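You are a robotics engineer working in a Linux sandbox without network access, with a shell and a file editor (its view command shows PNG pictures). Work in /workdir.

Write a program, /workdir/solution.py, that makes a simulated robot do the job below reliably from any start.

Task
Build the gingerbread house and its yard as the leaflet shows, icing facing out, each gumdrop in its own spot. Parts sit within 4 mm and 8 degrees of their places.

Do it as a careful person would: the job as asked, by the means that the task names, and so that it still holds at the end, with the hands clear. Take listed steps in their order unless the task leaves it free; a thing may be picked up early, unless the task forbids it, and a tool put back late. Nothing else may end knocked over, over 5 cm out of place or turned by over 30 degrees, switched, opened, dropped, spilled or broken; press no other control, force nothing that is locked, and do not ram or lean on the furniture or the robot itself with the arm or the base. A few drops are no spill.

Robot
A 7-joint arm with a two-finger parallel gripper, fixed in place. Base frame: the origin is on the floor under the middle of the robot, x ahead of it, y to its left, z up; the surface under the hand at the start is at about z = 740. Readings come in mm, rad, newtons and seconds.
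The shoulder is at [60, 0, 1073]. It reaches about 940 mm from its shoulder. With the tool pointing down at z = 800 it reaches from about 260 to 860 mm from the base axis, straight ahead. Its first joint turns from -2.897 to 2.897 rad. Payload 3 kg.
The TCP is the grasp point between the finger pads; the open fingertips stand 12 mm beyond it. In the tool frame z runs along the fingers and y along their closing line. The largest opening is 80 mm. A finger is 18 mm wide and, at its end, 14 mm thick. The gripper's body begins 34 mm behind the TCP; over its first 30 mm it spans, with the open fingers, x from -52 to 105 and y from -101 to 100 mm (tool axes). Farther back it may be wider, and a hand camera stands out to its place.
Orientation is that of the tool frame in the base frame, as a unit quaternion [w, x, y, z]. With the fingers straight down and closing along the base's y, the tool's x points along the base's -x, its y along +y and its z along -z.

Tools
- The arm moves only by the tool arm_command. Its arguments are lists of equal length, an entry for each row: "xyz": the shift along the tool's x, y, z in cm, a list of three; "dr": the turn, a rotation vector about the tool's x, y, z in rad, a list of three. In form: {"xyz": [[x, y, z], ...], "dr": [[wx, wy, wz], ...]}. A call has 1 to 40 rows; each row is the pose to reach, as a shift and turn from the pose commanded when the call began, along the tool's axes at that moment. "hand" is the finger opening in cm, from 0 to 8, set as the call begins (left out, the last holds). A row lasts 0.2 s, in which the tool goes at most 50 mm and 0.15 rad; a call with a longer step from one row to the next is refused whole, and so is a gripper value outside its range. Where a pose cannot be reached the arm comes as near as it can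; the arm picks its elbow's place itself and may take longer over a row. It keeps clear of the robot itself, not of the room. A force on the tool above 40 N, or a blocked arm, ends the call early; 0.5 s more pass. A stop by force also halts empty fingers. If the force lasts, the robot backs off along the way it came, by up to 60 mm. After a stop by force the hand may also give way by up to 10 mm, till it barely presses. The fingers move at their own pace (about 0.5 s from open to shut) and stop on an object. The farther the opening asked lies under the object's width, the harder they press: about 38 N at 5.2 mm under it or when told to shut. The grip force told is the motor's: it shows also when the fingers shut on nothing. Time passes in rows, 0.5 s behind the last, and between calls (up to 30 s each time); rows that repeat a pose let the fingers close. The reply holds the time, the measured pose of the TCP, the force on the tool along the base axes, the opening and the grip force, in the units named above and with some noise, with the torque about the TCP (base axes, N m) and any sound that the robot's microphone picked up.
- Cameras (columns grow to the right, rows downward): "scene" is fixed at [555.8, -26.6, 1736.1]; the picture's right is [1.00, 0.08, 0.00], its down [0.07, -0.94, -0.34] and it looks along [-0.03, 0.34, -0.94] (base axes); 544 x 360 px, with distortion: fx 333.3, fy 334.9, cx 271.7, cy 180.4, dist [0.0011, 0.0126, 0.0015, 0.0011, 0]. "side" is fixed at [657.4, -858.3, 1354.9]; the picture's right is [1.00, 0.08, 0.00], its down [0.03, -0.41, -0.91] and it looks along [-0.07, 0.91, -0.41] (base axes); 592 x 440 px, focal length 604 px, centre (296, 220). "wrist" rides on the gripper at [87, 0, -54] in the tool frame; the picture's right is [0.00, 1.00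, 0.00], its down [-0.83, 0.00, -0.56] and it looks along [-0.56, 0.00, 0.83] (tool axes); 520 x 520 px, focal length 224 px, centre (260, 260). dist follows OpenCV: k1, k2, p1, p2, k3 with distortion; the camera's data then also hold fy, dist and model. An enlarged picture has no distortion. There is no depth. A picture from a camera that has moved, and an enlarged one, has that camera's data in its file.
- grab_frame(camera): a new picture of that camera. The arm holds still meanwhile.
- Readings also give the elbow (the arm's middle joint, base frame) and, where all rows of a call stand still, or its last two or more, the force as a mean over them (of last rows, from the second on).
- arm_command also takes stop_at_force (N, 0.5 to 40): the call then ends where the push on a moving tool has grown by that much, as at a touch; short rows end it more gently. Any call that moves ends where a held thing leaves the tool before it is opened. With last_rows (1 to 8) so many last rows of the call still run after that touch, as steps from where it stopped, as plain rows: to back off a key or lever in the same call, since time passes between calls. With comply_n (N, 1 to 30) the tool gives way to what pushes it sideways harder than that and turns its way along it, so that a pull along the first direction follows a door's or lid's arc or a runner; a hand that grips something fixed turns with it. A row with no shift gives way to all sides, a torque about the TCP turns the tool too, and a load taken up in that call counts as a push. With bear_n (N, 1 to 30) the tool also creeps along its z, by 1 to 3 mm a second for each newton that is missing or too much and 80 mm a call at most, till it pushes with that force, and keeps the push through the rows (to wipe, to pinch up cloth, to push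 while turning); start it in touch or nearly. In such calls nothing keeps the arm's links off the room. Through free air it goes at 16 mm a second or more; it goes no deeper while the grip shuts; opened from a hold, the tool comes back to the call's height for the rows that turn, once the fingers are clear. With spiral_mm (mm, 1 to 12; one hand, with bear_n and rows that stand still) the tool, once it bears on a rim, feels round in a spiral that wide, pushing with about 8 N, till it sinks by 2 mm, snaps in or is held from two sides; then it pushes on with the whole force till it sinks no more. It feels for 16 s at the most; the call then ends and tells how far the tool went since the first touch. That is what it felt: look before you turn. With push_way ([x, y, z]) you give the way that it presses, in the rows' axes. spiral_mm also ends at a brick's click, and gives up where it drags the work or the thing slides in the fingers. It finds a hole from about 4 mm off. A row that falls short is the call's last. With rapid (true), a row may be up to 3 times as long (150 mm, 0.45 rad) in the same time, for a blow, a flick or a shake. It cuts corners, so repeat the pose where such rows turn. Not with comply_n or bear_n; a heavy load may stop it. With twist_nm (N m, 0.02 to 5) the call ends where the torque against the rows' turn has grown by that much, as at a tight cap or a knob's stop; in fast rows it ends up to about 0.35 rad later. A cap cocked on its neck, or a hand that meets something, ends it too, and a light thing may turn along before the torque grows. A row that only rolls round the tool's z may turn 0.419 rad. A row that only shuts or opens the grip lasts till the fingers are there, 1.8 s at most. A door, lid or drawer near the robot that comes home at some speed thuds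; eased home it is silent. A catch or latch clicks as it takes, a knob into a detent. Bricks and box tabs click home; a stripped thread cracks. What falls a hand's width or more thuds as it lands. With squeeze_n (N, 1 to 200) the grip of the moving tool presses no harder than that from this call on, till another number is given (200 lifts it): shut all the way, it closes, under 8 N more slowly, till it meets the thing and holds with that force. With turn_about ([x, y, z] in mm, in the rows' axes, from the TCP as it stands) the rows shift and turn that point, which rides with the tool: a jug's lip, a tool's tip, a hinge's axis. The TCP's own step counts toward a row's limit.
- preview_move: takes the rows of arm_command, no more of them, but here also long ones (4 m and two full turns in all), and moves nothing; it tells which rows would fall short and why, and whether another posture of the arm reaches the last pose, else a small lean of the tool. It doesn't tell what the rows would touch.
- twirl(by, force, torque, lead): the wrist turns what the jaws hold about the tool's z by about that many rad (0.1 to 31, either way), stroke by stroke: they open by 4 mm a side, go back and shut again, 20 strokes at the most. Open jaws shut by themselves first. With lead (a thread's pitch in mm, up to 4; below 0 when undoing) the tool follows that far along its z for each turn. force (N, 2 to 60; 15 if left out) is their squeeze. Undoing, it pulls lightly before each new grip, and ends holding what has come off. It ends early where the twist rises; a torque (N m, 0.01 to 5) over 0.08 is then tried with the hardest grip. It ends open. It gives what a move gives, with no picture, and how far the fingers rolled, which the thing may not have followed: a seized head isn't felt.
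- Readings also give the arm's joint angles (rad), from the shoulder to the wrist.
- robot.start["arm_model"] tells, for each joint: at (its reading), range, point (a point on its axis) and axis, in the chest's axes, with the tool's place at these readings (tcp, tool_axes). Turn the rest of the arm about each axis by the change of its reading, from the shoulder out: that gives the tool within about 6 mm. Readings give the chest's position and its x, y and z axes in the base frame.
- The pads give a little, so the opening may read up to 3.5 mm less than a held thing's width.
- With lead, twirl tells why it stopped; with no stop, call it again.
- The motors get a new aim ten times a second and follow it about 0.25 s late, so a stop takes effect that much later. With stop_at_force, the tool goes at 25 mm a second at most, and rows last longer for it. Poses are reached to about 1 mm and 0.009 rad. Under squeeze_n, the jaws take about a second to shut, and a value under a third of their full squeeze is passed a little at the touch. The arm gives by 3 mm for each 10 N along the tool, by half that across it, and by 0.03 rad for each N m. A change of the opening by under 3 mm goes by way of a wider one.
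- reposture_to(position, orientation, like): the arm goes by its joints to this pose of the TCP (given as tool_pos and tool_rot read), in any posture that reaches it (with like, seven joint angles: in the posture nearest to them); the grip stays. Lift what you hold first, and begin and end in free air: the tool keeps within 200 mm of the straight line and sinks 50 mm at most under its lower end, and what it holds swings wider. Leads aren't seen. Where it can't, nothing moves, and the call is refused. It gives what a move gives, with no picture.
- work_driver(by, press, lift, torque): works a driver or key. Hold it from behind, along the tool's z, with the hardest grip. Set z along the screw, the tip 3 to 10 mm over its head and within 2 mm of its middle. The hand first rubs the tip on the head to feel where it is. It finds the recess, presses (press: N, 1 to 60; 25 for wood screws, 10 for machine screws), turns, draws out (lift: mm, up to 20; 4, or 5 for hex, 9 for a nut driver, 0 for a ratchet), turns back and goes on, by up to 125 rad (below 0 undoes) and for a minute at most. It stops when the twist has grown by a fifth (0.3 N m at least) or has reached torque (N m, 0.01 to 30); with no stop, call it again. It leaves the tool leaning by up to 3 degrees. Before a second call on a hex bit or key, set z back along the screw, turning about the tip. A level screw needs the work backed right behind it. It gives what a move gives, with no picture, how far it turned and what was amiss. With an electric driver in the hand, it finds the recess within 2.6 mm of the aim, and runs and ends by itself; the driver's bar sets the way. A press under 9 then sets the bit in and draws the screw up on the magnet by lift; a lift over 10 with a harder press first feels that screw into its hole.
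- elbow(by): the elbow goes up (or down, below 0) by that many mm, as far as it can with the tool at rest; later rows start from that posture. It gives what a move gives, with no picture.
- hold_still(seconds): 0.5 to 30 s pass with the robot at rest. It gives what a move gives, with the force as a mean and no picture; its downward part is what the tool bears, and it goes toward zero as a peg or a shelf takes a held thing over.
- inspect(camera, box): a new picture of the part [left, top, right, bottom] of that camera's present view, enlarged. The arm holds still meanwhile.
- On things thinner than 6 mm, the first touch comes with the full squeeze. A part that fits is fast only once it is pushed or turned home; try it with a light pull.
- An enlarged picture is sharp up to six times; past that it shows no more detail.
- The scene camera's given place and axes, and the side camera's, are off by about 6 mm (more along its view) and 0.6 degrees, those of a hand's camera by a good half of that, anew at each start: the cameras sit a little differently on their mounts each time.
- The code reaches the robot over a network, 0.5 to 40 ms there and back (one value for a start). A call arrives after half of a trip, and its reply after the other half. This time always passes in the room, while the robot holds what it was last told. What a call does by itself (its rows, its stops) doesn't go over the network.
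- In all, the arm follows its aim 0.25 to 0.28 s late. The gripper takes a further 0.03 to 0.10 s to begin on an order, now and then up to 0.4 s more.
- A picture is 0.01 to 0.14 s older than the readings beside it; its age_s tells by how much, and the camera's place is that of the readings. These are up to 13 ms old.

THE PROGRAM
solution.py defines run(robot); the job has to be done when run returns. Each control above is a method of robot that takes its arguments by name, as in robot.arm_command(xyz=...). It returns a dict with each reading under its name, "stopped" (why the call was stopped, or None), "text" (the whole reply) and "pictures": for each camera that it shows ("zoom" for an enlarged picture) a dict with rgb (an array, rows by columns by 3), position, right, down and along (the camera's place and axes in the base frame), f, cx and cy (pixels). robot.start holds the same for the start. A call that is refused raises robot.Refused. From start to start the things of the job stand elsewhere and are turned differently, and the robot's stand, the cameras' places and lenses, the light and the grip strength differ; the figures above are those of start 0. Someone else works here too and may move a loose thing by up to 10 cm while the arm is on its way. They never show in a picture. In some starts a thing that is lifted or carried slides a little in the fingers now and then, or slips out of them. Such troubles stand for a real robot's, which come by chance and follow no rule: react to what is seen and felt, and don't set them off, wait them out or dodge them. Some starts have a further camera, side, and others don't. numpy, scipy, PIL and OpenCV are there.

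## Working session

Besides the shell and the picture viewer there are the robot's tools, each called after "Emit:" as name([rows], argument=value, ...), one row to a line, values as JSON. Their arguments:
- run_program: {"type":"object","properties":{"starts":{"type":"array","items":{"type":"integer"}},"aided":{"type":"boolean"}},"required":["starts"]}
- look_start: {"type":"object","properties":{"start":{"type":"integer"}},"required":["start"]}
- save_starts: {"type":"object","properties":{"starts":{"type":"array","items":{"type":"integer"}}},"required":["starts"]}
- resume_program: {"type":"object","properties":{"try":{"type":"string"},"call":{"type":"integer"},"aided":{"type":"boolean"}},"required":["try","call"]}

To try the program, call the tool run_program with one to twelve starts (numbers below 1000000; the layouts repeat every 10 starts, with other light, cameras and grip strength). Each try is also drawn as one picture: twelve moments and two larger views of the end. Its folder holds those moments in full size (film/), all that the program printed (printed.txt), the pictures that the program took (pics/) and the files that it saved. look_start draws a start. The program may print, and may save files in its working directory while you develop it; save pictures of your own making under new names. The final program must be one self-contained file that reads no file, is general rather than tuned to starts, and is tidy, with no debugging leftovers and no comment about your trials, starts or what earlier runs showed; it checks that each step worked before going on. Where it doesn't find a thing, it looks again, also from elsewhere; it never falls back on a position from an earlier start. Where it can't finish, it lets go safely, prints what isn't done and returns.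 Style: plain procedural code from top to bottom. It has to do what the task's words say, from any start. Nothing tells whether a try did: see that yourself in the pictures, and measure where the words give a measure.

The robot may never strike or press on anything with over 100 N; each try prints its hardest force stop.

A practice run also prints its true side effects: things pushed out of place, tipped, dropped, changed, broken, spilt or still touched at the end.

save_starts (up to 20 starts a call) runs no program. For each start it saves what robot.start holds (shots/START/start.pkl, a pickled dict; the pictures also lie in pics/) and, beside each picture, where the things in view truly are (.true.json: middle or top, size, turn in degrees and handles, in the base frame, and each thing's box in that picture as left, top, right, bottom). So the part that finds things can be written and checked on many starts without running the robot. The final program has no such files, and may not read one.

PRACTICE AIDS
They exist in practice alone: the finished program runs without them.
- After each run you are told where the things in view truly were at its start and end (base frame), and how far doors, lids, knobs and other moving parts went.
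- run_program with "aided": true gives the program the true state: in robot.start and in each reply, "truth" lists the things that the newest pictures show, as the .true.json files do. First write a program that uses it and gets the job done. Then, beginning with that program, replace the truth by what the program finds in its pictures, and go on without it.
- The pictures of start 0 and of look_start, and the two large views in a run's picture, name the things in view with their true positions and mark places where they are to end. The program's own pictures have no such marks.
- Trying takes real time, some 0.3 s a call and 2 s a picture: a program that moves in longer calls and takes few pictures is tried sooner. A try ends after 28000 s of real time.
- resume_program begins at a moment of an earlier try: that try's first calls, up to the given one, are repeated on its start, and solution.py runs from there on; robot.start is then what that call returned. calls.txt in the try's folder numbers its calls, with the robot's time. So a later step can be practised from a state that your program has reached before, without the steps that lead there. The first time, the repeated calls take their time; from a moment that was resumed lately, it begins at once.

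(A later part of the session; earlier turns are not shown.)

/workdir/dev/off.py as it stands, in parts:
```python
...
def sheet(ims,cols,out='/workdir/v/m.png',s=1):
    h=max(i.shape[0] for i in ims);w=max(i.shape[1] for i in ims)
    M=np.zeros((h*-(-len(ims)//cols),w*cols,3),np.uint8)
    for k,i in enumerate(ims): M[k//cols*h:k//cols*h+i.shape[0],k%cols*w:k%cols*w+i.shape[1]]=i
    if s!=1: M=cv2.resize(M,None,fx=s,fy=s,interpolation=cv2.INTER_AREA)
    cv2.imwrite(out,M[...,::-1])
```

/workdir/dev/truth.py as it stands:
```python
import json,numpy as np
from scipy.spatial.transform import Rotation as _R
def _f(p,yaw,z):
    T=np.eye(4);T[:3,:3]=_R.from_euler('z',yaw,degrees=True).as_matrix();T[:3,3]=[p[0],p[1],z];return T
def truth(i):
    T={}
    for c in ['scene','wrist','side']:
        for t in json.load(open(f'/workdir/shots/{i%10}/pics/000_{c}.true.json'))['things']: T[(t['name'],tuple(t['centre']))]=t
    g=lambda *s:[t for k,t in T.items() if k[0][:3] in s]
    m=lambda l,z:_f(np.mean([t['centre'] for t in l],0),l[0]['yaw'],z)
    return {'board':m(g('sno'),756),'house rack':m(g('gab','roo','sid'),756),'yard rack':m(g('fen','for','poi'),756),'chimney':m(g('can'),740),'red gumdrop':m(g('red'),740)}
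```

View /workdir/start0/pics/000_side.png

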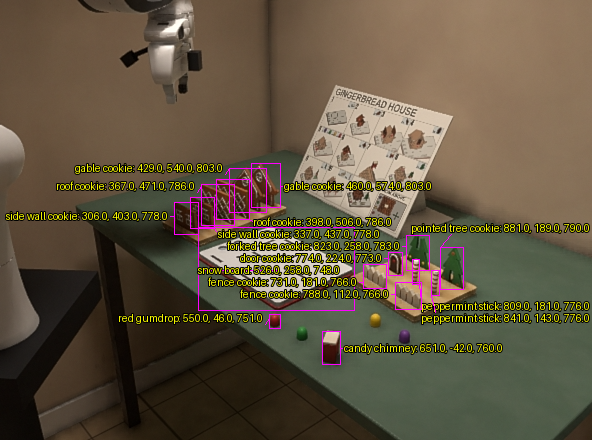

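```bash
cd /workdir && cat dev/an1.py; python3 - <<'E'
import json
for t in json.load(open('shots/0/pics/000_scene.true.json'))['things']: print(t)
print({k:v for k,v in json.load(open('shots/0/pics/000_scene.true.json')).items() if k!='things'})
import pickle
s=pickle.load(open('shots/0/start.pkl','rb'))
for k,v in s.items():
    if k!='pictures': print(k,v)
print({k:(v if k!='rgb' else v.shape) for k,v in s['pictures']['wrist'].items()})
E
ls runs/007_start3 runs/007_start3/pics | head -60
```

```text
exec(open('dev/base0.py').read())
np.set_printoptions(suppress=True,precision=2,linewidth=160)
from scipy import ndimage as ndi
from scipy.optimize import least_squares
L=pickle.load(open('runs/006_start0/log.pkl','rb'))
V={n:r for n,r in L if n!='move'}
def rz(a): return Rot.from_euler('z',a,degrees=True).as_matrix()
def rect(c,T,xr,yr,s=3):
    X,Y=np.meshgrid(np.arange(xr[0],xr[1],1/s),np.arange(yr[1],yr[0],-1/s))
    P=np.stack([X,Y,0*X],-1)@T[:3,:3].T+T[:3,3]
    u=proj(c,P).astype(np.float32)-.5
    return cv2.remap(c['rgb'],u[...,0],u[...,1],cv2.INTER_CUBIC)
def camT(c):
    R=np.c_[c['right'],c['down'],c['along']]; u,_,v=np.linalg.svd(R); return mk(u@v,c['position'])
def ex(v): return mk(Rot.from_rotvec(v[3:]).as_matrix(),v[:3])
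def lg(T): return np.r_[T[:3,3],Rot.from_matrix(T[:3,:3]).as_rotvec()]
def ap(T,P): return P@T[:3,:3].T+T[:3,3]
inv=np.linalg.inv
def pj(c,Q): return Q[...,:2]/Q[...,2:]*c['f']+[c['cx'],c['cy']]
def rectpts(x,y,w,h,step=3,m=1.5):
    P=[];N=[]
    for s in (-1,1):
        for t in np.linspace(-1,1,max(2,int(round(w/step/2.01))*2 if False else 2+2*int(w>5)+8*int(w>30)+30*int(w>100))): P.append([x+t*(w/2-m),y+s*h/2,0]);N.append([0,s,0])
        for t in np.linspace(-1,1,2+2*int(h>5)+8*int(h>30)+30*int(h>100)): P.append([x+s*w/2,y+t*(h/2-m),0]);N.append([s,0,0])
    return np.array(P),np.array(N,float)
def circ(x,y,d,n=12):
    a=np.arange(n)*2*np.pi/n;N=np.c_[np.cos(a),np.sin(a),0*a];return N*d/2+[x,y,0],N
def find(c,T,P,N,rng):
    g=cv2.GaussianBlur(c['rgb'].astype(np.float32).mean(2),(0,0),.7)
    u=pj(c,ap(T,P));t=pj(c,ap(T,P+np.cross(N,[0,0,1])*.1))-u;t/=np.linalg.norm(t,axis=1)[:,None]
    n=np.c_[-t[:,1],t[:,0]];n*=np.sign(((pj(c,ap(T,P+N*.1))-u)*n).sum(1))[:,None]
    s=np.arange(-rng-1,rng+1.01,.5)
    q=u[:,None]+s[None,:,None]*n[:,None]-.5
    pr=ndi.map_coordinates(g,[q[...,1],q[...,0]],order=3,mode='nearest')
    d=pr[:,2:]-pr[:,:-2];k=d[:,1:-1].argmax(1)+1;i=np.arange(len(k))
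    a,b,e=d[i,k-1],d[i,k],d[i,k+1]
    o=s[k+1]+.5*np.clip(.5*(a-e)/(a-2*b+e-1e-9),-1,1)
    ok=(b>6)&(b>=a)&(b>=e)&(u.min(1)>5)&(u.max(1)<515)
    return u+o[:,None]*n,n,ok
{'name': 'snow board', 'centre': [526.0, 258.0, 748.0], 'size': [276.0, 206.0, 16.0], 'yaw': -45.0, 'tilt': 0, 'foot_top_z': [740.0, 756.0], 'box': [217, 150, 324, 256]}
{'name': 'side wall cookie', 'centre': [306.0, 403.0, 778.0], 'size': [82.0, 7.0, 64.0], 'yaw': -42.0, 'tilt': 0, 'foot_top_z': [746.0, 810.0], 'box': [193, 134, 214, 160]}
{'name': 'gable cookie', 'centre': [429.0, 540.0, 803.0], 'size': [137.0, 7.0, 113.0], 'yaw': -42.0, 'tilt': 0, 'foot_top_z': [746.0, 860.0], 'box': [232, 94, 262, 126]}
{'name': 'roof cookie', 'centre': [367.0, 471.0, 786.0], 'size': [118.0, 7.0, 81.0], 'yaw': -42.0, 'tilt': 0, 'foot_top_z': [746.0, 827.0], 'box': [211, 110, 240, 146]}
{'name': 'fence cookie', 'centre': [731.0, 181.0, 766.0], 'size': [60.0, 7.0, 40.0], 'yaw': -50.0, 'tilt': 0, 'foot_top_z': [746.0, 786.0], 'box': [330, 220, 346, 238]}
{'name': 'peppermint stick', 'centre': [809.0, 181.0, 776.0], 'size': [10.0, 10.0, 60.0], 'yaw': -50.0, 'tilt': 0, 'foot_top_z': [746.0, 806.0], 'box': [362, 227, 370, 234]}
{'name': 'side wall cookie', 'centre': [337.0, 437.0, 778.0], 'size': [82.0, 7.0, 64.0], 'yaw': -42.0, 'tilt': 0, 'foot_top_z': [746.0, 810.0], 'box': [204, 125, 225, 151]}
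{'name': 'gable cookie', 'centre': [460.0, 574.0, 803.0], 'size': [137.0, 7.0, 113.0], 'yaw': -42.0, 'tilt': 0, 'foot_top_z': [746.0, 860.0], 'box': [243, 86, 273, 117]}
{'name': 'roof cookie', 'centre': [398.0, 506.0, 786.0], 'size': [118.0, 7.0, 81.0], 'yaw': -42.0, 'tilt': 0, 'foot_top_z': [746.0, 827.0], 'box': [222, 101, 250, 137]}
{'name': 'fence cookie', 'centre': [788.0, 112.0, 766.0], 'size': [60.0, 7.0, 40.0], 'yaw': -50.0, 'tilt': 0, 'foot_top_z': [746.0, 786.0], 'box': [350, 245, 366, 265]}
{'name': 'peppermint stick', 'centre': [841.0, 143.0, 776.0], 'size': [10.0, 10.0, 60.0], 'yaw': -50.0, 'tilt': 0, 'foot_top_z': [746.0, 806.0], 'box': [373, 242, 382, 248]}
{'name': 'door cookie', 'centre': [774.0, 224.0, 773.0], 'size': [30.0, 7.0, 52.0], 'yaw': -50.0, 'tilt': 0, 'foot_top_z': [746.0, 799.0], 'box': [348, 210, 358, 222]}
{'name': 'forked tree cookie', 'centre': [823.0, 258.0, 783.0], 'size': [60.0, 7.0, 74.0], 'yaw': -50.0, 'tilt': 0, 'foot_top_z': [746.0, 820.0], 'box': [361, 197, 378, 215]}
{'name': 'pointed tree cookie', 'centre': [881.0, 189.0, 790.0], 'size': [60.0, 7.0, 88.0], 'yaw': -50.0, 'tilt': 0, 'foot_top_z': [746.0, 834.0], 'box': [380, 222, 399, 240]}
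{'name': 'candy chimney', 'centre': [651.0, -42.0, 760.0], 'size': [32.0, 22.0, 41.0], 'yaw': 79.0, 'tilt': 0, 'foot_top_z': [740.0, 781.0], 'box': [301, 301, 313, 316]}
{'name': 'red gumdrop', 'centre': [550.0, 46.0, 751.0], 'size': [20.0, 20.0, 21.0], 'yaw': 13.0, 'tilt': 0, 'foot_top_z': [740.0, 761.0], 'box': [269, 269, 276, 276]}
{'time_s': 0.0}
stopped None
text time_s: 0.0
tool_pos: [323.7, 361.2, 1084.0]
tool_rot: [0.0, 0.0, 1.0, 0.0]
ft_force: [0.6, 0.2, 0.5]
ft_torque: [-0.02, -0.01, -0.01]
width: 80.1
grip_force: 0.0
joint angles: [1.161, -0.318, -0.206, 2.372, -0.072, 1.084, 0.998]
elbow: [65.5, -28.4, 1398.1]
chest position: [-0.0, 0.1, 1073.1]
chest axes: [[1.0, 0.0002, 0.0], [-0.0002, 1.0, 0.0], [0.0, 0.0, 1.0]]
time_s 0.0
tool_pos [323.7, 361.2, 1084.0]
tool_rot [0.0, 0.0, 1.0, 0.0]
ft_force [0.6, 0.2, 0.5]
ft_torque [-0.02, -0.01, -0.01]
width 80.1
grip_force 0.0
joint angles [1.161, -0.318, -0.206, 2.372, -0.072, 1.084, 0.998]
elbow [65.5, -28.4, 1398.1]
chest position [-0.0, 0.1, 1073.1]
chest axes [[1.0, 0.0002, 0.0], [-0.0002, 1.0, 0.0], [0.0, 0.0, 1.0]]
arm_model {'at': [1.16012, -0.318, -0.20577, 2.37173, -0.07226, 1.08315, 0.99815], 'range': [[-2.86234, 2.86234], [-1.72788, 1.72788], [-2.86234, 2.86234], [0.10472, 3.03687], [-2.86234, 2.86234], [-0.57596, 3.12414], [-3.64774, 2.07694]], 'point': [[60.0, 0.0, 0.0], [60.0, 0.0, 0.0], [20.6, -90.6, 300.2], [66.6, -27.0, 325.4], [276.2, 287.3, 218.0], [276.2, 287.3, 218.0], [323.9, 361.3, 111.0]], 'axis': [[0.0, 0.0, 1.0], [-0.9169, 0.3992, 0.0], [-0.1248, -0.2867, 0.9499], [-0.8201, 0.5687, 0.0639], [0.4784, 0.7425, -0.4689], [-0.8406, 0.5416, 0.0001], [-0.0003, -0.0003, -1.0]], 'slides': [False, False, False, False, False, False, False], 'tcp': [323.8, 361.2, 11.0], 'tool_axes': [[-1.0, -0.0002, 0.0003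], [-0.0002, 1.0, -0.0003], [-0.0003, -0.0003, -1.0]]}
{'position': array([ 237.6,  361.6, 1137.4]), 'right': array([-0.0022,  1.    , -0.0012]), 'down': array([0.8273, 0.0025, 0.5619]), 'along': array([ 5.619e-01,  3.000e-04, -8.273e-01]), 'f': 224.1, 'cx': 260.0, 'cy': 260.0, 'age_s': 0.028, 'rgb': (520, 520, 3)}
runs/007_start3:
calls.txt
film
film.png
log.pkl
pics
printed.txt
solution.py

runs/007_start3/pics:
000_scene.json
000_scene.png
000_side.json
000_side.png
000_wrist.json
000_wrist.png
012_zoom.json
012_zoom.png
013_zoom.json
013_zoom.png
034_zoom.json
034_zoom.png
035_zoom.json
035_zoom.png
057_zoom.json
057_zoom.png
058_zoom.json
058_zoom.png
080_zoom.json
080_zoom.png
081_zoom.json
081_zoom.png
102_zoom.json
102_zoom.png
103_zoom.json
103_zoom.png
123_zoom.json
123_zoom.png
124_zoom.json
124_zoom.png
144_zoom.json
144_zoom.png
145_zoom.json
145_zoom.png
165_zoom.json
165_zoom.png
166_zoom.json
166_zoom.png
185_zoom.json
185_zoom.png
186_zoom.json
186_zoom.png
205_zoom.json
205_zoom.png
206_zoom.json
206_zoom.png
```

```bash
cd /workdir && rm -f v/m.png && python3 - <<'E'
exec(open('dev/off.py').read())
L=pickle.load(open('runs/007_start3/log.pkl','rb'))
ims=[r['pictures']['zoom']['rgb'] for n,r in L if n.startswith('wrist')]
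print([n for n,r in L if n!='move'])
sheet(ims,5,s=.7)
L=pickle.load(open('runs/006_start0/log.pkl','rb'))
print([n for n,r in L if n!='move'])
E
sed -n 45,120p runs/007_start3/solution.py
```

```text
['grasp gable cookie', 'side gable cookie', 'wrist gable cookie', 'grasp roof cookie', 'side roof cookie', 'wrist roof cookie', 'grasp side wall cookie', 'side side wall cookie', 'wrist side wall cookie', 'grasp door cookie', 'side door cookie', 'wrist door cookie', 'grasp fence cookie', 'side fence cookie', 'wrist fence cookie', 'grasp peppermint stick', 'side peppermint stick', 'wrist peppermint stick', 'grasp forked tree cookie', 'side forked tree cookie', 'wrist forked tree cookie', 'grasp pointed tree cookie', 'side pointed tree cookie', 'wrist pointed tree cookie', 'grasp candy chimney', 'side candy chimney', 'wrist candy chimney', 'grasp red gumdrop', 'side red gumdrop', 'wrist red gumdrop']
['board0', 'board1', 'board2', 'board3', 'board4', 'board5', 'board6', 'board7', 'board8', 'board9', 'board10', 'board11', 'board12', 'board13', 'board14', 'board15', 'hr180', 'hr138', 'hr228', 'yr180', 'yr130', 'yr220', 'leaf', 'leaf00', 'leaf01', 'leaf02', 'leaf03', 'leaf10', 'leaf11', 'leaf12', 'leaf13', 'leaf20', 'leaf21', 'leaf22', 'leaf23']
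        if nm=='red gumdrop': yaw=180
        p=np.array([*t['centre'][:2],t['foot_top_z'][1]-(16 if nm[0] in 'gp' or 'tree' in nm else 8)])
        op=2.4 if t['size'][1]<15 else 4
        G=mk(down(yaw),p)
        go(robot,mk(down(yaw),[p[0],p[1],1000]),hand=op)
        go(robot,mk(down(yaw),p+[0,0,35]),2)
        go(robot,G,step=15,stop_at_force=8)
        S['r']=robot.arm_command(xyz=[[0,0,0]]*2,dr=[[0,0,0]]*2,hand=0)
        print('GRIP',nm,S['r']['width'],S['r']['grip_force'],S['r']['ft_force'],S['r']['ft_torque'])
        G=pose_of(S['r']); LOG.append(('grasp '+nm,(G,t)))
        go(robot,mk(G[:3,:3],G[:3,3]+[0,0,25]),step=8)
        go(robot,mk(G[:3,:3],[p[0],p[1],1000]))
        q=np.array([520,0,1000.]); v=q-side['position']
        y2=(np.degrees(np.arctan2(v[1],v[0]))+90-90)%180+90
        q[2]=p[2]+130
        go(robot,mk(down(y2),[520,0,1000.]))
        go(robot,mk(down(y2),q))
        u=proj(side,q-p+t['centre']); h=38
        shot(robot,'side '+nm,'side',[u[0]-h*1.345,u[1]-h,u[0]+h*1.345,u[1]+h])
        shot(robot,'wrist '+nm,box=[140,180,380,420])
        go(robot,mk(down(y2),[520,0,1000.]))
        go(robot,mk(G[:3,:3],[p[0],p[1],1000]))
        go(robot,mk(G[:3,:3],G[:3,3]+[0,0,14]),2)
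        go(robot,G,step=3,stop_at_force=8)
        print('BACK',nm,S['r']['text'].replace('\n','; ')[:330])
        S['r']=robot.arm_command(xyz=[[0,0,0]]*2,dr=[[0,0,0]]*2,hand=op)
        go(robot,mk(G[:3,:3],[p[0],p[1],1000]))
    save()
    print('.'*1500)
```

View /workdir/v/m.png

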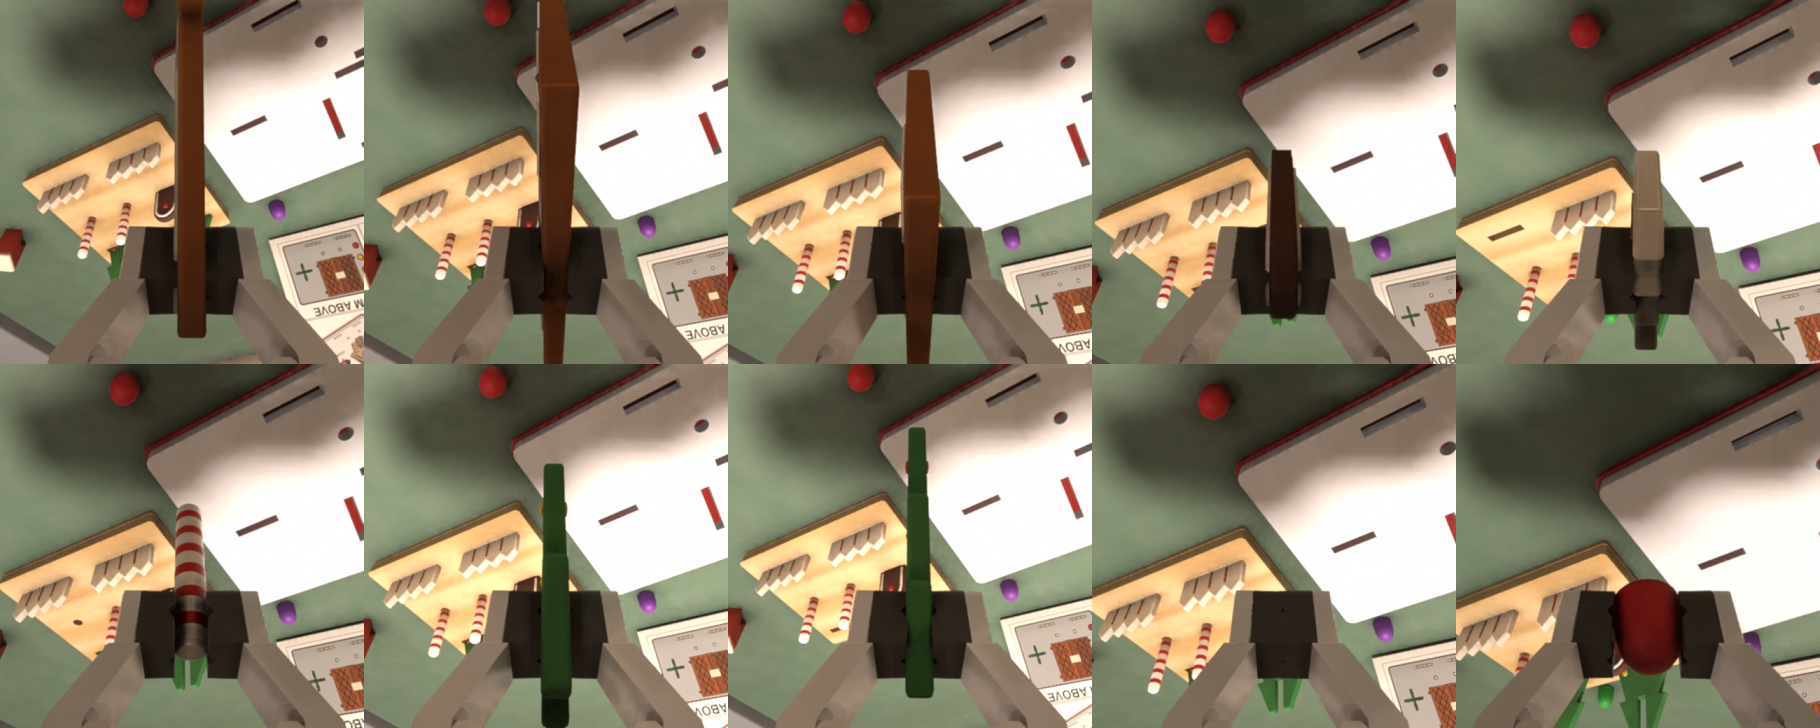

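```bash
cd /workdir && cat runs/008_start3/o.txt; head -c 1500 runs/007_start3/calls.txt; grep -E "^(GRIP|BACK)" runs/007_start3/printed.txt | cut -c1-260
```

```text
far [ 0.4 -2.4  0.4] [ 4. -1. -1.] [730.4, -72.4, 950.4]
[0, 0, 0][] [ 0.4 -2.   0.5] [ 3. -3. -1.] [730.4, -72.0, 950.5]
[0, 0, 0][5] [ 0.4 -2.   0.5] [ 3. -3. -1.] [730.4, -72.0, 950.5]
[0, 0, -35][15, 8] [ 0.6 -0.5  0.6] [ 3. -3. -1.] [730.6, -70.5, 915.6]
[0, 0, 35][] [ 0.6 -0.2  1.7] [-1. -2. -1.] [730.6, -70.2, 951.7]
[0, 0, -35][15, 8] [ 0.7 -0.1  1.4] [ 0.  0. -1.] [730.7, -70.1, 916.4]
[0, 0, 35][] [ 0.9 -0.8  1. ] [-1. -2. -1.] [730.9, -70.8, 951.0]
[0, 0, -12][8] [ 0.7 -0.5  0.7] [ 0.  0. -1.] [730.7, -70.5, 938.7]
[0, 0, 12][] [ 0.3 -0.1  0.3] [-1. -2. -1.] [730.3, -70.1, 950.3]
[0, 0, -6][8] [ 0.3  0.  -0.2] [ 0.  0. -1.] [730.3, -70.0, 943.8]
[0, 0, 6][] [ 0.3  0.1 -0.9] [-1. -2. -1.] [730.3, -69.9, 949.1]
[0, 0, -3][8] [ 0.3  0.  -0.3] [ 0.  0. -1.] [730.3, -70.0, 946.7]
[0, 0, 3][] [ 0.3 -0.4 -0.2] [ 0.  0. -1.] [730.3, -70.4, 949.8]
[0, 0, -1.5][8] [ 0.3 -0.3  0. ] [ 0.  0. -1.] [730.3, -70.3, 948.5]
[0, 0, 1.5][] [ 0.  -0.3 -0.4] [ 0.  0. -1.] [730.0, -70.3, 949.6]
[0, 0, -12][1, 8] [ 0.3 -0.2  0.9] [ 0.  0. -1.] [730.3, -70.2, 938.9]
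[0, 0, 12][1] [-0.7 -0.4  0. ] [ 0.  0. -1.] [729.3, -70.4, 950.0]
[0.4, 0, 0][] [-0.1  0.4  0. ] [ 0.  0. -1.] [730.3, -69.6, 950.0]
[0.4, 0, 0][] [-0.6  0.3  0. ] [ 0.  0. -1.] [730.2, -69.7, 950.0]
[0.4, 0, 0][] [-1.   0.3  0. ] [ 0.  0. -1.] [730.2, -69.7, 950.0]
[0.4, 0, 0][] [ 0.  -0.1  0.1] [ 0.  0. -1.] [731.6, -70.1, 950.1]
[-0.4, 0, 0][] [ 0.4 -0.1  0.1] [ 0.  0. -1.] [731.6, -70.1, 950.1]
[-0.4, 0, 0][] [-0.5  0.4  0.2] [ 0.  0. -1.] [730.3, -69.6, 950.2]
[-0.4, 0, 0][] [-0.1  0.4  0.2] [ 0.  0. -1.] [730.3, -69.6, 950.2]
[-0.4, 0, 0][] [0.3 0.4 0.2] [ 0.  0. -1.] [730.3, -69.6, 950.2]
[0, 0.4, 0][] [0.3 0.  0.2] [ 0.  0. -1.] [730.3, -69.6, 950.2]
[0, 0.4, 0][] [ 0.3 -0.4  0.2] [ 0.  0. -1.] [730.3, -69.6, 950.2]
[0, 0.4, 0][] [ 0.3 -0.8  0.2] [ 0.  0. -1.] [730.3, -69.6, 950.2]
[0, 0.4, 0][] [ 0.  -0.4  0. ] [ 0.  0. -1.] [730.0, -68.8, 950.0]
[0, -0.4, 0][] [ 0.  -0.1  0. ] [ 0.  0. -1.] [730.0, -68.9, 950.0]
[0, -0.4, 0][] [ 0.5 -0.4  0.1] [ 0.  0. -1.] [730.5, -69.6, 950.1]
[0, -0.4, 0][] [0.5 0.1 0.1] [ 0.  0. -1.] [730.5, -69.5, 950.1]
[0, -0.4, 0][] [-0.1 -0.9 -0.1] [ 0.  0. -1.] [729.9, -70.9, 949.9]
far [-1.4  1.6  0.5] [ 3. -3. -1.] [298.6, 401.6, 950.5]
[0, 0, 0][] [-1.1  1.3  0.6] [ 3. -3. -1.] [298.9, 401.3, 950.6]
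[0, 0, 0][5] [-1.1  1.3  0.6] [ 3. -3. -1.] [298.9, 401.3, 950.6]
[0, 0, -35][15, 8] [-0.9  0.3  0.6] [ 2. -1. -3.] [299.1, 400.3, 915.6]
[0, 0, 35][] [0.1 1.6 0. ] [ 2. -1. -1.] [300.1, 401.6, 950.0]
[0, 0, -35][15, 8] [-1.5  0.1  0. ] [ 2. -1. -1.] [298.5, 400.1, 915.0]
[0, 0, 35][] [-1.9  1.  -0.8] [ 2. -1. -1.] [298.1, 401.0, 949.2]
[0, 0, -12][8] [-1.   0.2 -0.1] [ 2. -1. -3.] [299.0, 400.2, 937.9]
[0, 0, 12][] [-0.9  0.1  0.9] [ 2. -1. -1.] [299.1, 400.1, 950.9]
[0, 0, -6][8] [-1.1  0.3  0.4] [ 3. -3. -3.] [298.9, 400.3, 944.4]
[0, 0, 6][] [-1.2  0.1  0.3] [ 3. -3. -3.] [298.8, 400.1, 950.3]
[0, 0, -3][8] [-0.5 -0.7  0.2] [ 3. -3. -3.] [299.5, 399.3, 947.2]
[0, 0, 3][] [ 0.3 -0.2 -0.7] [ 3. -3. -3.] [300.3, 399.8, 949.3]
[0, 0, -1.5][8] [-0.4  0.2  0.3] [ 2. -1. -1.] [299.6, 400.2, 948.8]
[0, 0, 1.5][] [ 0.2 -0.6 -0.3] [ 2. -1. -3.] [300.2, 399.4, 949.7]
[0, 0, -12][1, 8] [ 0.2 -0.5  0.4] [ 2. -1. -3.] [300.2, 399.5, 938.4]
[0, 0, 12][1] [ 1.2  0.5 -0.2] [ 2. -1. -3.] [301.2, 400.5, 949.8]
[0.4, 0, 0][] [ 0.7  0.5 -0.3] [ 2. -1. -3.] [301.1, 400.5, 949.7]
[0.4, 0, 0][] [ 0.  -0.3 -0.4] [ 2. -1. -3.] [300.8, 399.7, 949.6]
[0.4, 0, 0][] [-0.4 -0.3 -0.4] [ 2. -1. -3.] [300.8, 399.7, 949.6]
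[0.4, 0, 0][] [0.  0.  0.7] [ 2. -1. -3.] [301.6, 400.0, 950.7]
[-0.4, 0, 0][] [ 0.2 -0.2  0. ] [ 2. -1. -3.] [301.4, 399.8, 950.0]
[-0.4, 0, 0][] [-0.2 -0.8  0.3] [ 2. -1. -3.] [300.6, 399.2, 950.3]
[-0.4, 0, 0][] [ 0.2 -0.8  0.3] [ 2. -1. -3.] [300.6, 399.2, 950.3]
[-0.4, 0, 0][] [ 0.6 -0.7  0.3] [ 2. -1. -3.] [300.6, 399.3, 950.3]
[0, 0.4, 0][] [ 0.  -0.2  0. ] [ 2. -1. -1.] [300.0, 400.2, 950.0]
[0, 0.4, 0][] [ 0.  -0.6  0. ] [ 2. -1. -3.] [300.0, 400.2, 950.0]
[0, 0.4, 0][] [ 0. -1.  0.] [ 2. -1. -3.] [300.0, 400.2, 950.0]
[0, 0.4, 0][] [-0.4 -0.7  0.1] [ 2. -1. -1.] [299.6, 400.9, 950.1]
[0, -0.4, 0][] [-0.3 -0.3  0.1] [ 3. -3. -3.] [299.7, 400.9, 950.1]
[0, -0.4, 0][] [ 0.1 -0.6  0.1] [ 3. -3. -3.] [300.1, 400.2, 950.1]
[0, -0.4, 0][] [ 0.1 -0.2  0.1] [ 3. -3. -3.] [300.1, 400.2, 950.1]
[0, -0.4, 0][] [0.1 0.2 0.1] [ 3. -3. -3.] [300.1, 400.2, 950.1]
1 2.2 s arm_command
2 3.7 s arm_command
3 4.6 s arm_command
4 6.7 s arm_command
5 7.9 s arm_command
6 9.4 s arm_command
7 10.9 s arm_command
8 14.1 s arm_command
9 15.0 s arm_command
10 15.0 s inspect
11 15.1 s inspect
12 16.0 s arm_command
13 19.3 s arm_command
14 20.8 s arm_command
15 21.8 s arm_command
16 23.7 s arm_command
17 24.8 s arm_command
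18 26.4 s arm_command
19 27.7 s arm_command
20 29.2 s arm_command
21 30.1 s arm_command
22 32.4 s arm_command
23 33.5 s arm_command
24 35.0 s arm_command
25 36.6 s arm_command
26 39.5 s arm_command
27 40.6 s arm_command
28 40.7 s inspect
29 40.7 s inspect
30 41.8 s arm_command
31 44.8 s arm_command
32 46.5 s arm_command
33 47.4 s arm_command
34 48.5 s arm_command
35 49.7 s arm_command
36 51.2 s arm_command
37 52.5 s arm_command
38 54.3 s arm_command
39 55.2 s arm_command
40 57.3 s arm_command
41 58.5 s arm_command
42 60.0 s arm_command
43 61.7 s arm_command
44 64.5 s arm_command
45 65.6 s arm_command
46 65.6 s inspect
47 65.6 s inspect
48 66.8 s arm_command
49 69.7 s arm_command
50 71.4 s arm_command
51 72.3 s arm_command
52 73.7 s arm_command
53 74.8 s arm_command
54 76.6 s arm_command
55 79.9 s arm_command
56 81.6 s arm_command
57 82.6 s arm_command
58 84.7 s arm_command
59 85.8 s arm_command
60 87.3 s arm_command
61 89.1 s arm_command
62 91.6 s arm_command
63 92.8 s arm_command
64 92.8 s inspect
65 92.8 s inspect
66 94.0 s arm_command
67 96.5 s arm_command
68 98.2 s arm_command
69 99.2 s arm_command
70 100.8 s arm_command
71 101GRIP gable cookie 6.5 39.7 [0.0, -0.6, 0.7] [0.0, 0.02, 0.01]
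BACK gable cookie time_s: 23.7; tool_pos: [414.8, 460.8, 844.7]; tool_rot: [0.003, 0.326, 0.945, -0.002]; ft_force: [0.9, -1.8, -0.6]; ft_torque: [-0.12, -0.14, 0.0]; width: 6.5; grip_force: 39.4; joint angles: [0.738, 0.45, 0.175, 2.1, -0.145, 0.604, 1.679]; 
GRIP roof cookie 6.1 39.1 [-1.0, 0.1, 0.9] [-0.02, 0.01, -0.03]
BACK roof cookie time_s: 48.5; tool_pos: [361.6, 389.3, 840.4]; tool_rot: [0.003, 0.324, 0.946, 0.005]; ft_force: [-0.5, 0.3, 1.7]; ft_torque: [-0.01, 0.0, -0.02]; width: 6.3; grip_force: 39.4; joint angles: [0.649, 0.271, 0.243, 2.429, -0.154, 0.442, 1.682]; 
GRIP side wall cookie 6.4 39.3 [-0.2, 0.5, -0.1] [0.0, 0.01, 0.0]
BACK side wall cookie time_s: 73.7; tool_pos: [301.9, 315.6, 808.2]; tool_rot: [0.0, 0.329, 0.944, -0.001]; ft_force: [-0.8, -0.4, -0.3]; ft_torque: [-0.02, 0.0, -0.01]; width: 6.4; grip_force: 39.1; joint angles: [0.571, 0.194, 0.295, 2.712, -0.232, 0.251, 1.
GRIP door cookie 6.4 38.4 [0.0, -1.3, 1.3] [-0.01, 0.0, -0.01]
BACK door cookie time_s: 100.8; tool_pos: [709.2, 36.7, 797.1]; tool_rot: [0.001, 0.376, 0.927, 0.0]; ft_force: [-0.4, 0.4, 0.1]; ft_torque: [0.03, -0.01, 0.03]; width: 6.4; grip_force: 38.9; joint angles: [0.115, 0.698, -0.063, 1.803, 0.063, 0.642, 0.789]; el
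GRIP fence cookie 6.5 39.3 [0.0, -0.3, 0.0] [0.03, -0.03, 0.01]
BACK fence cookie time_s: 127.0; tool_pos: [730.6, -71.3, 778.4]; tool_rot: [0.0, 0.375, 0.927, 0.0]; ft_force: [0.9, 1.3, 0.9]; ft_torque: [0.04, 0.0, 0.0]; width: 6.5; grip_force: 39.4; joint angles: [-0.019, 0.798, -0.094, 1.677, 0.11, 0.672, 0.599]; elbow:
GRIP peppermint stick 8.9 38.9 [0.6, 1.0, 0.0] [0.03, -0.01, 0.01]
BACK peppermint stick time_s: 152.2; tool_pos: [781.2, -37.2, 803.0]; tool_rot: [-0.001, 0.377, 0.926, 0.004]; ft_force: [-0.6, 0.4, 0.3]; ft_torque: [-0.01, 0.03, 0.02]; width: 8.8; grip_force: 38.8; joint angles: [0.014, 0.885, -0.086, 1.435, 0.099, 0.826, 0
GRIP forked tree cookie 6.8 39.0 [-0.3, -0.2, 0.7] [0.0, 0.0, 0.01]
BACK forked tree cookie time_s: 177.6; tool_pos: [752.1, 76.4, 803.8]; tool_rot: [-0.002, 0.376, 0.927, 0.0]; ft_force: [0.1, -0.5, 1.5]; ft_torque: [0.0, 0.02, -0.03]; width: 6.8; grip_force: 39.0; joint angles: [0.159, 0.806, -0.056, 1.578, 0.061, 0.764, 0.8
GRIP pointed tree cookie 6.7 38.8 [0.4, -0.5, -0.1] [-0.04, -0.03, -0.02]
BACK pointed tree cookie time_s: 202.3; tool_pos: [815.7, 12.7, 829.4]; tool_rot: [0.0, 0.375, 0.927, -0.001]; ft_force: [0.1, -0.1, 1.3]; ft_torque: [0.05, 0.03, -0.05]; width: 6.6; grip_force: 39.2; joint angles: [0.07, 0.958, -0.077, 1.22, 0.075, 0.969, 0.7
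GRIP candy chimney 0.0 30.2 [0.1, 0.5, 0.1] [0.02, 0.0, 0.01]
BACK candy chimney time_s: 229.0; tool_pos: [855.5, -122.7, 831.3]; tool_rot: [0.002, -0.068, 0.998, -0.001]; ft_force: [0.1, 0.0, -0.4]; ft_torque: [0.0, -0.03, 0.03]; width: 0.0; grip_force: 29.9; joint angles: [-0.15, 1.274, -0.007, 0.634, 0.007, 1.23, -0.2
GRIP red gumdrop 18.3 38.6 [0.0, 0.3, 0.1] [-0.02, 0.03, 0.0]
BACK red gumdrop time_s: 254.2; tool_pos: [522.8, -43.8, 753.1]; tool_rot: [-0.001, 0.0, 1.0, 0.002]; ft_force: [0.6, 1.1, 0.0]; ft_torque: [0.03, 0.0, 0.01]; width: 18.3; grip_force: 39.1; joint angles: [-0.089, 0.466, -0.002, 2.463, 0.017, 0.216, -0.108]; el
```

```bash
cd /workdir && cat src/1_kit.py src/2_see.py > solution.py && cat >> solution.py <<'E'

def run(robot):
    def pv(rows):
        try:
            r=robot.preview_move(xyz=[x[:3] for x in rows],dr=[x[3:] for x in rows]); print({k:v for k,v in r.items() if k not in('text',)})
        except robot.Refused as e: print('REF',e)
    pv([[0,0,5,0,0,0]])
    pv([[0,0,5,0,0,a] for a in (1,2,3,4,5)])
    pv([[0,0,5,0,0,-a] for a in (1,2,3,4,5)])
    pv([[0,0,5,0,0,-a] for a in (1,2,3,4-6.283)])
    r=robot.inspect(camera='scene',box=[0,0,*robot.start['pictures']['scene']['rgb'].shape[1::-1]])
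    print({k:(v if k!='rgb' else v.shape) for k,v in r['pictures']['zoom'].items() if k in('rgb','f','cx','cy')})
    a=np.arange(1,30)*-.14
    r=robot.arm_command(xyz=[[0,0,0]]*len(a),dr=[[0,0,(x+np.pi)%(2*np.pi)-np.pi] for x in a]); print(r['joint angles'],r['stopped'])
E
```

```text
(no output)
```

Emit:
run_program(starts=[0], aided=true)

```text
start 0: the program ran to its end; ended at 6 s after 6 calls; force stops 0; side effects: none; picture: runs/010_start0/film.png
truly, at the start (base frame, mm): snow board middle [526.0, 258.0, 748.0], turned -45.0 degrees; side wall cookie middle [306.0, 403.0, 778.0], turned -42.0 degrees; gable cookie middle [429.0, 540.0, 803.0], turned -42.0 degrees; roof cookie middle [367.0, 471.0, 786.0], turned -42.0 degrees; fence cookie middle [731.0, 181.0, 766.0], turned -50.0 degrees; peppermint stick middle [809.0, 181.0, 776.0], turned -50.0 degrees; side wall cookie middle [337.0, 437.0, 778.0], turned -42.0 degrees; gable cookie middle [460.0, 574.0, 803.0], turned -42.0 degrees; roof cookie middle [398.0, 506.0, 786.0], turned -42.0 degrees; fence cookie middle [788.0, 112.0, 766.0], turned -50.0 degrees; peppermint stick middle [841.0, 143.0, 776.0], turned -50.0 degrees; door cookie middle [774.0, 224.0, 773.0], turned -50.0 degrees; forked tree cookie middle [823.0, 258.0, 783.0], turned -50.0 degrees; pointed tree cookie middle [881.0, 189.0, 790.0], turned -50.0 degrees; candy chimney middle [651.0, -42.0, 760.0], turned 79.0 degrees; red gumdrop middle [550.0, 46.0, 751.0], turned 13.0 degrees
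truly, at the end (base frame, mm): snow board middle [526.0, 258.0, 748.0], turned -45.0 degrees; side wall cookie middle [306.0, 403.0, 778.0], turned -42.0 degrees; gable cookie middle [429.0, 540.0, 803.0], turned -42.0 degrees; roof cookie middle [367.0, 471.0, 786.0], turned -42.0 degrees; fence cookie middle [731.0, 181.0, 766.0], turned -50.0 degrees; peppermint stick middle [809.0, 181.0, 776.0], turned -50.0 degrees; side wall cookie middle [337.0, 437.0, 778.0], turned -42.0 degrees; gable cookie middle [460.0, 574.0, 803.0], turned -42.0 degrees; roof cookie middle [398.0, 506.0, 786.0], turned -42.0 degrees; fence cookie middle [788.0, 112.0, 766.0], turned -50.0 degrees; peppermint stick middle [841.0, 143.0, 776.0], turned -50.0 degrees; door cookie middle [774.0, 224.0, 773.0], turned -50.0 degrees; forked tree cookie middle [823.0, 258.0, 783.0], turned -50.0 degrees; pointed tree cookie middle [881.0, 189.0, 790.0], turned -50.0 degrees; candy chimney middle [651.0, -42.0, 760.0], turned 79.0 degrees; red gumdrop middle [550.0, 46.0, 751.0], turned 13.0 degrees
 0.559 rad; another posture of the arm reaches the last pose)", 'truth': [{'name': 'snow board', 'centre': [526.0, 258.0, 748.0], 'size': [276.0, 206.0, 16.0], 'yaw': -45.0, 'tilt': 0, 'foot_top_z': [740.0, 756.0]}, {'name': 'side wall cookie', 'centre': [306.0, 403.0, 778.0], 'size': [82.0, 7.0, 64.0], 'yaw': -42.0, 'tilt': 0, 'foot_top_z': [746.0, 810.0]}, {'name': 'gable cookie', 'centre': [429.0, 540.0, 803.0], 'size': [137.0, 7.0, 113.0], 'yaw': -42.0, 'tilt': 0, 'foot_top_z': [746.0, 860.0]}, {'name': 'roof cookie', 'centre': [367.0, 471.0, 786.0], 'size': [118.0, 7.0, 81.0], 'yaw': -42.0, 'tilt': 0, 'foot_top_z': [746.0, 827.0]}, {'name': 'fence cookie', 'centre': [731.0, 181.0, 766.0], 'size':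 [60.0, 7.0, 40.0], 'yaw': -50.0, 'tilt': 0, 'foot_top_z': [746.0, 786.0]}, {'name': 'peppermint stick', 'centre': [809.0, 181.0, 776.0], 'size': [10.0, 10.0, 60.0], 'yaw': -50.0, 'tilt': 0, 'foot_top_z': [746.0, 806.0]}, {'name': 'side wall cookie', 'centre': [337.0, 437.0, 778.0], 'size': [82.0, 7.0, 64.0], 'yaw': -42.0, 'tilt': 0, 'foot_top_z': [746.0, 810.0]}, {'name': 'gable cookie', 'centre': [460.0, 574.0, 803.0], 'size': [137.0, 7.0, 113.0], 'yaw': -42.0, 'tilt': 0, 'foot_top_z': [746.0, 860.0]}, {'name': 'roof cookie', 'centre': [398.0, 506.0, 786.0], 'size': [118.0, 7.0, 81.0], 'yaw': -42.0, 'tilt': 0, 'foot_top_z': [746.0, 827.0]}, {'name': 'fence cookie', 'centre': [788.0, 112.0, 766.0], 'size': [60.0, 7.0, 40.0], 'yaw': -50.0, 'tilt': 0, 'foot_top_z': [746.0, 786.0]}, {'name': 'peppermint stick', 'centre': [841.0, 143.0, 776.0], 'size': [10.0, 10.0, 60.0], 'yaw': -50.0, 'tilt': 0, 'foot_top_z': [746.0, 806.0]}, {'name': 'door cookie', 'centre': [774.0, 224.0, 773.0], 'size': [30.0, 7.0, 52.0], 'yaw': -50.0, 'tilt': 0, 'foot_top_z': [746.0, 799.0]}, {'name': 'forked tree cookie', 'centre': [823.0, 258.0, 783.0], 'size': [60.0, 7.0, 74.0], 'yaw': -50.0, 'tilt': 0, 'foot_top_z': [746.0, 820.0]}, {'name': 'pointed tree cookie', 'centre': [881.0, 189.0, 790.0], 'size': [60.0, 7.0, 88.0], 'yaw': -50.0, 'tilt': 0, 'foot_top_z': [746.0, 834.0]}, {'name': 'candy chimney', 'centre': [651.0, -42.0, 760.0], 'size': [32.0, 22.0, 41.0], 'yaw': 79.0, 'tilt': 0, 'foot_top_z': [740.0, 781.0]}, {'name': 'red gumdrop', 'centre': [550.0, 46.0, 751.0], 'size': [20.0, 20.0, 21.0], 'yaw': 13.0, 'tilt': 0, 'foot_top_z': [740.0, 761.0]}], 'pictures': {}}
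{'f': 334.1, 'cx': 272.3, 'cy': 179.8, 'rgb': (358, 544, 3)}
[1.775, -0.436, -0.761, 2.358, -0.33, 1.133, -2.857] None
```

```bash
cd /workdir && sed "s/'truth'.*//" runs/010_start0/printed.txt | cut -c1-700
```

```text
{'stopped': None, 'every row is in reach': '', 
{'stopped': None, 'would fall short': "row 2, 3, 4, 5 (row 2: the arm would meet the robot's body; short by 0.0 mm and 0.279 rad; another posture of the arm reaches the last pose)", 
{'stopped': None, 'every row is in reach': '', 
{'stopped': None, 'would fall short': "row 4 (row 4: the arm would meet the robot's body; short by 0.0 mm and 0.559 rad; another posture of the arm reaches the last pose)", 
{'f': 334.1, 'cx': 272.3, 'cy': 179.8, 'rgb': (358, 544, 3)}
[1.775, -0.436, -0.761, 2.358, -0.33, 1.133, -2.857] None
```

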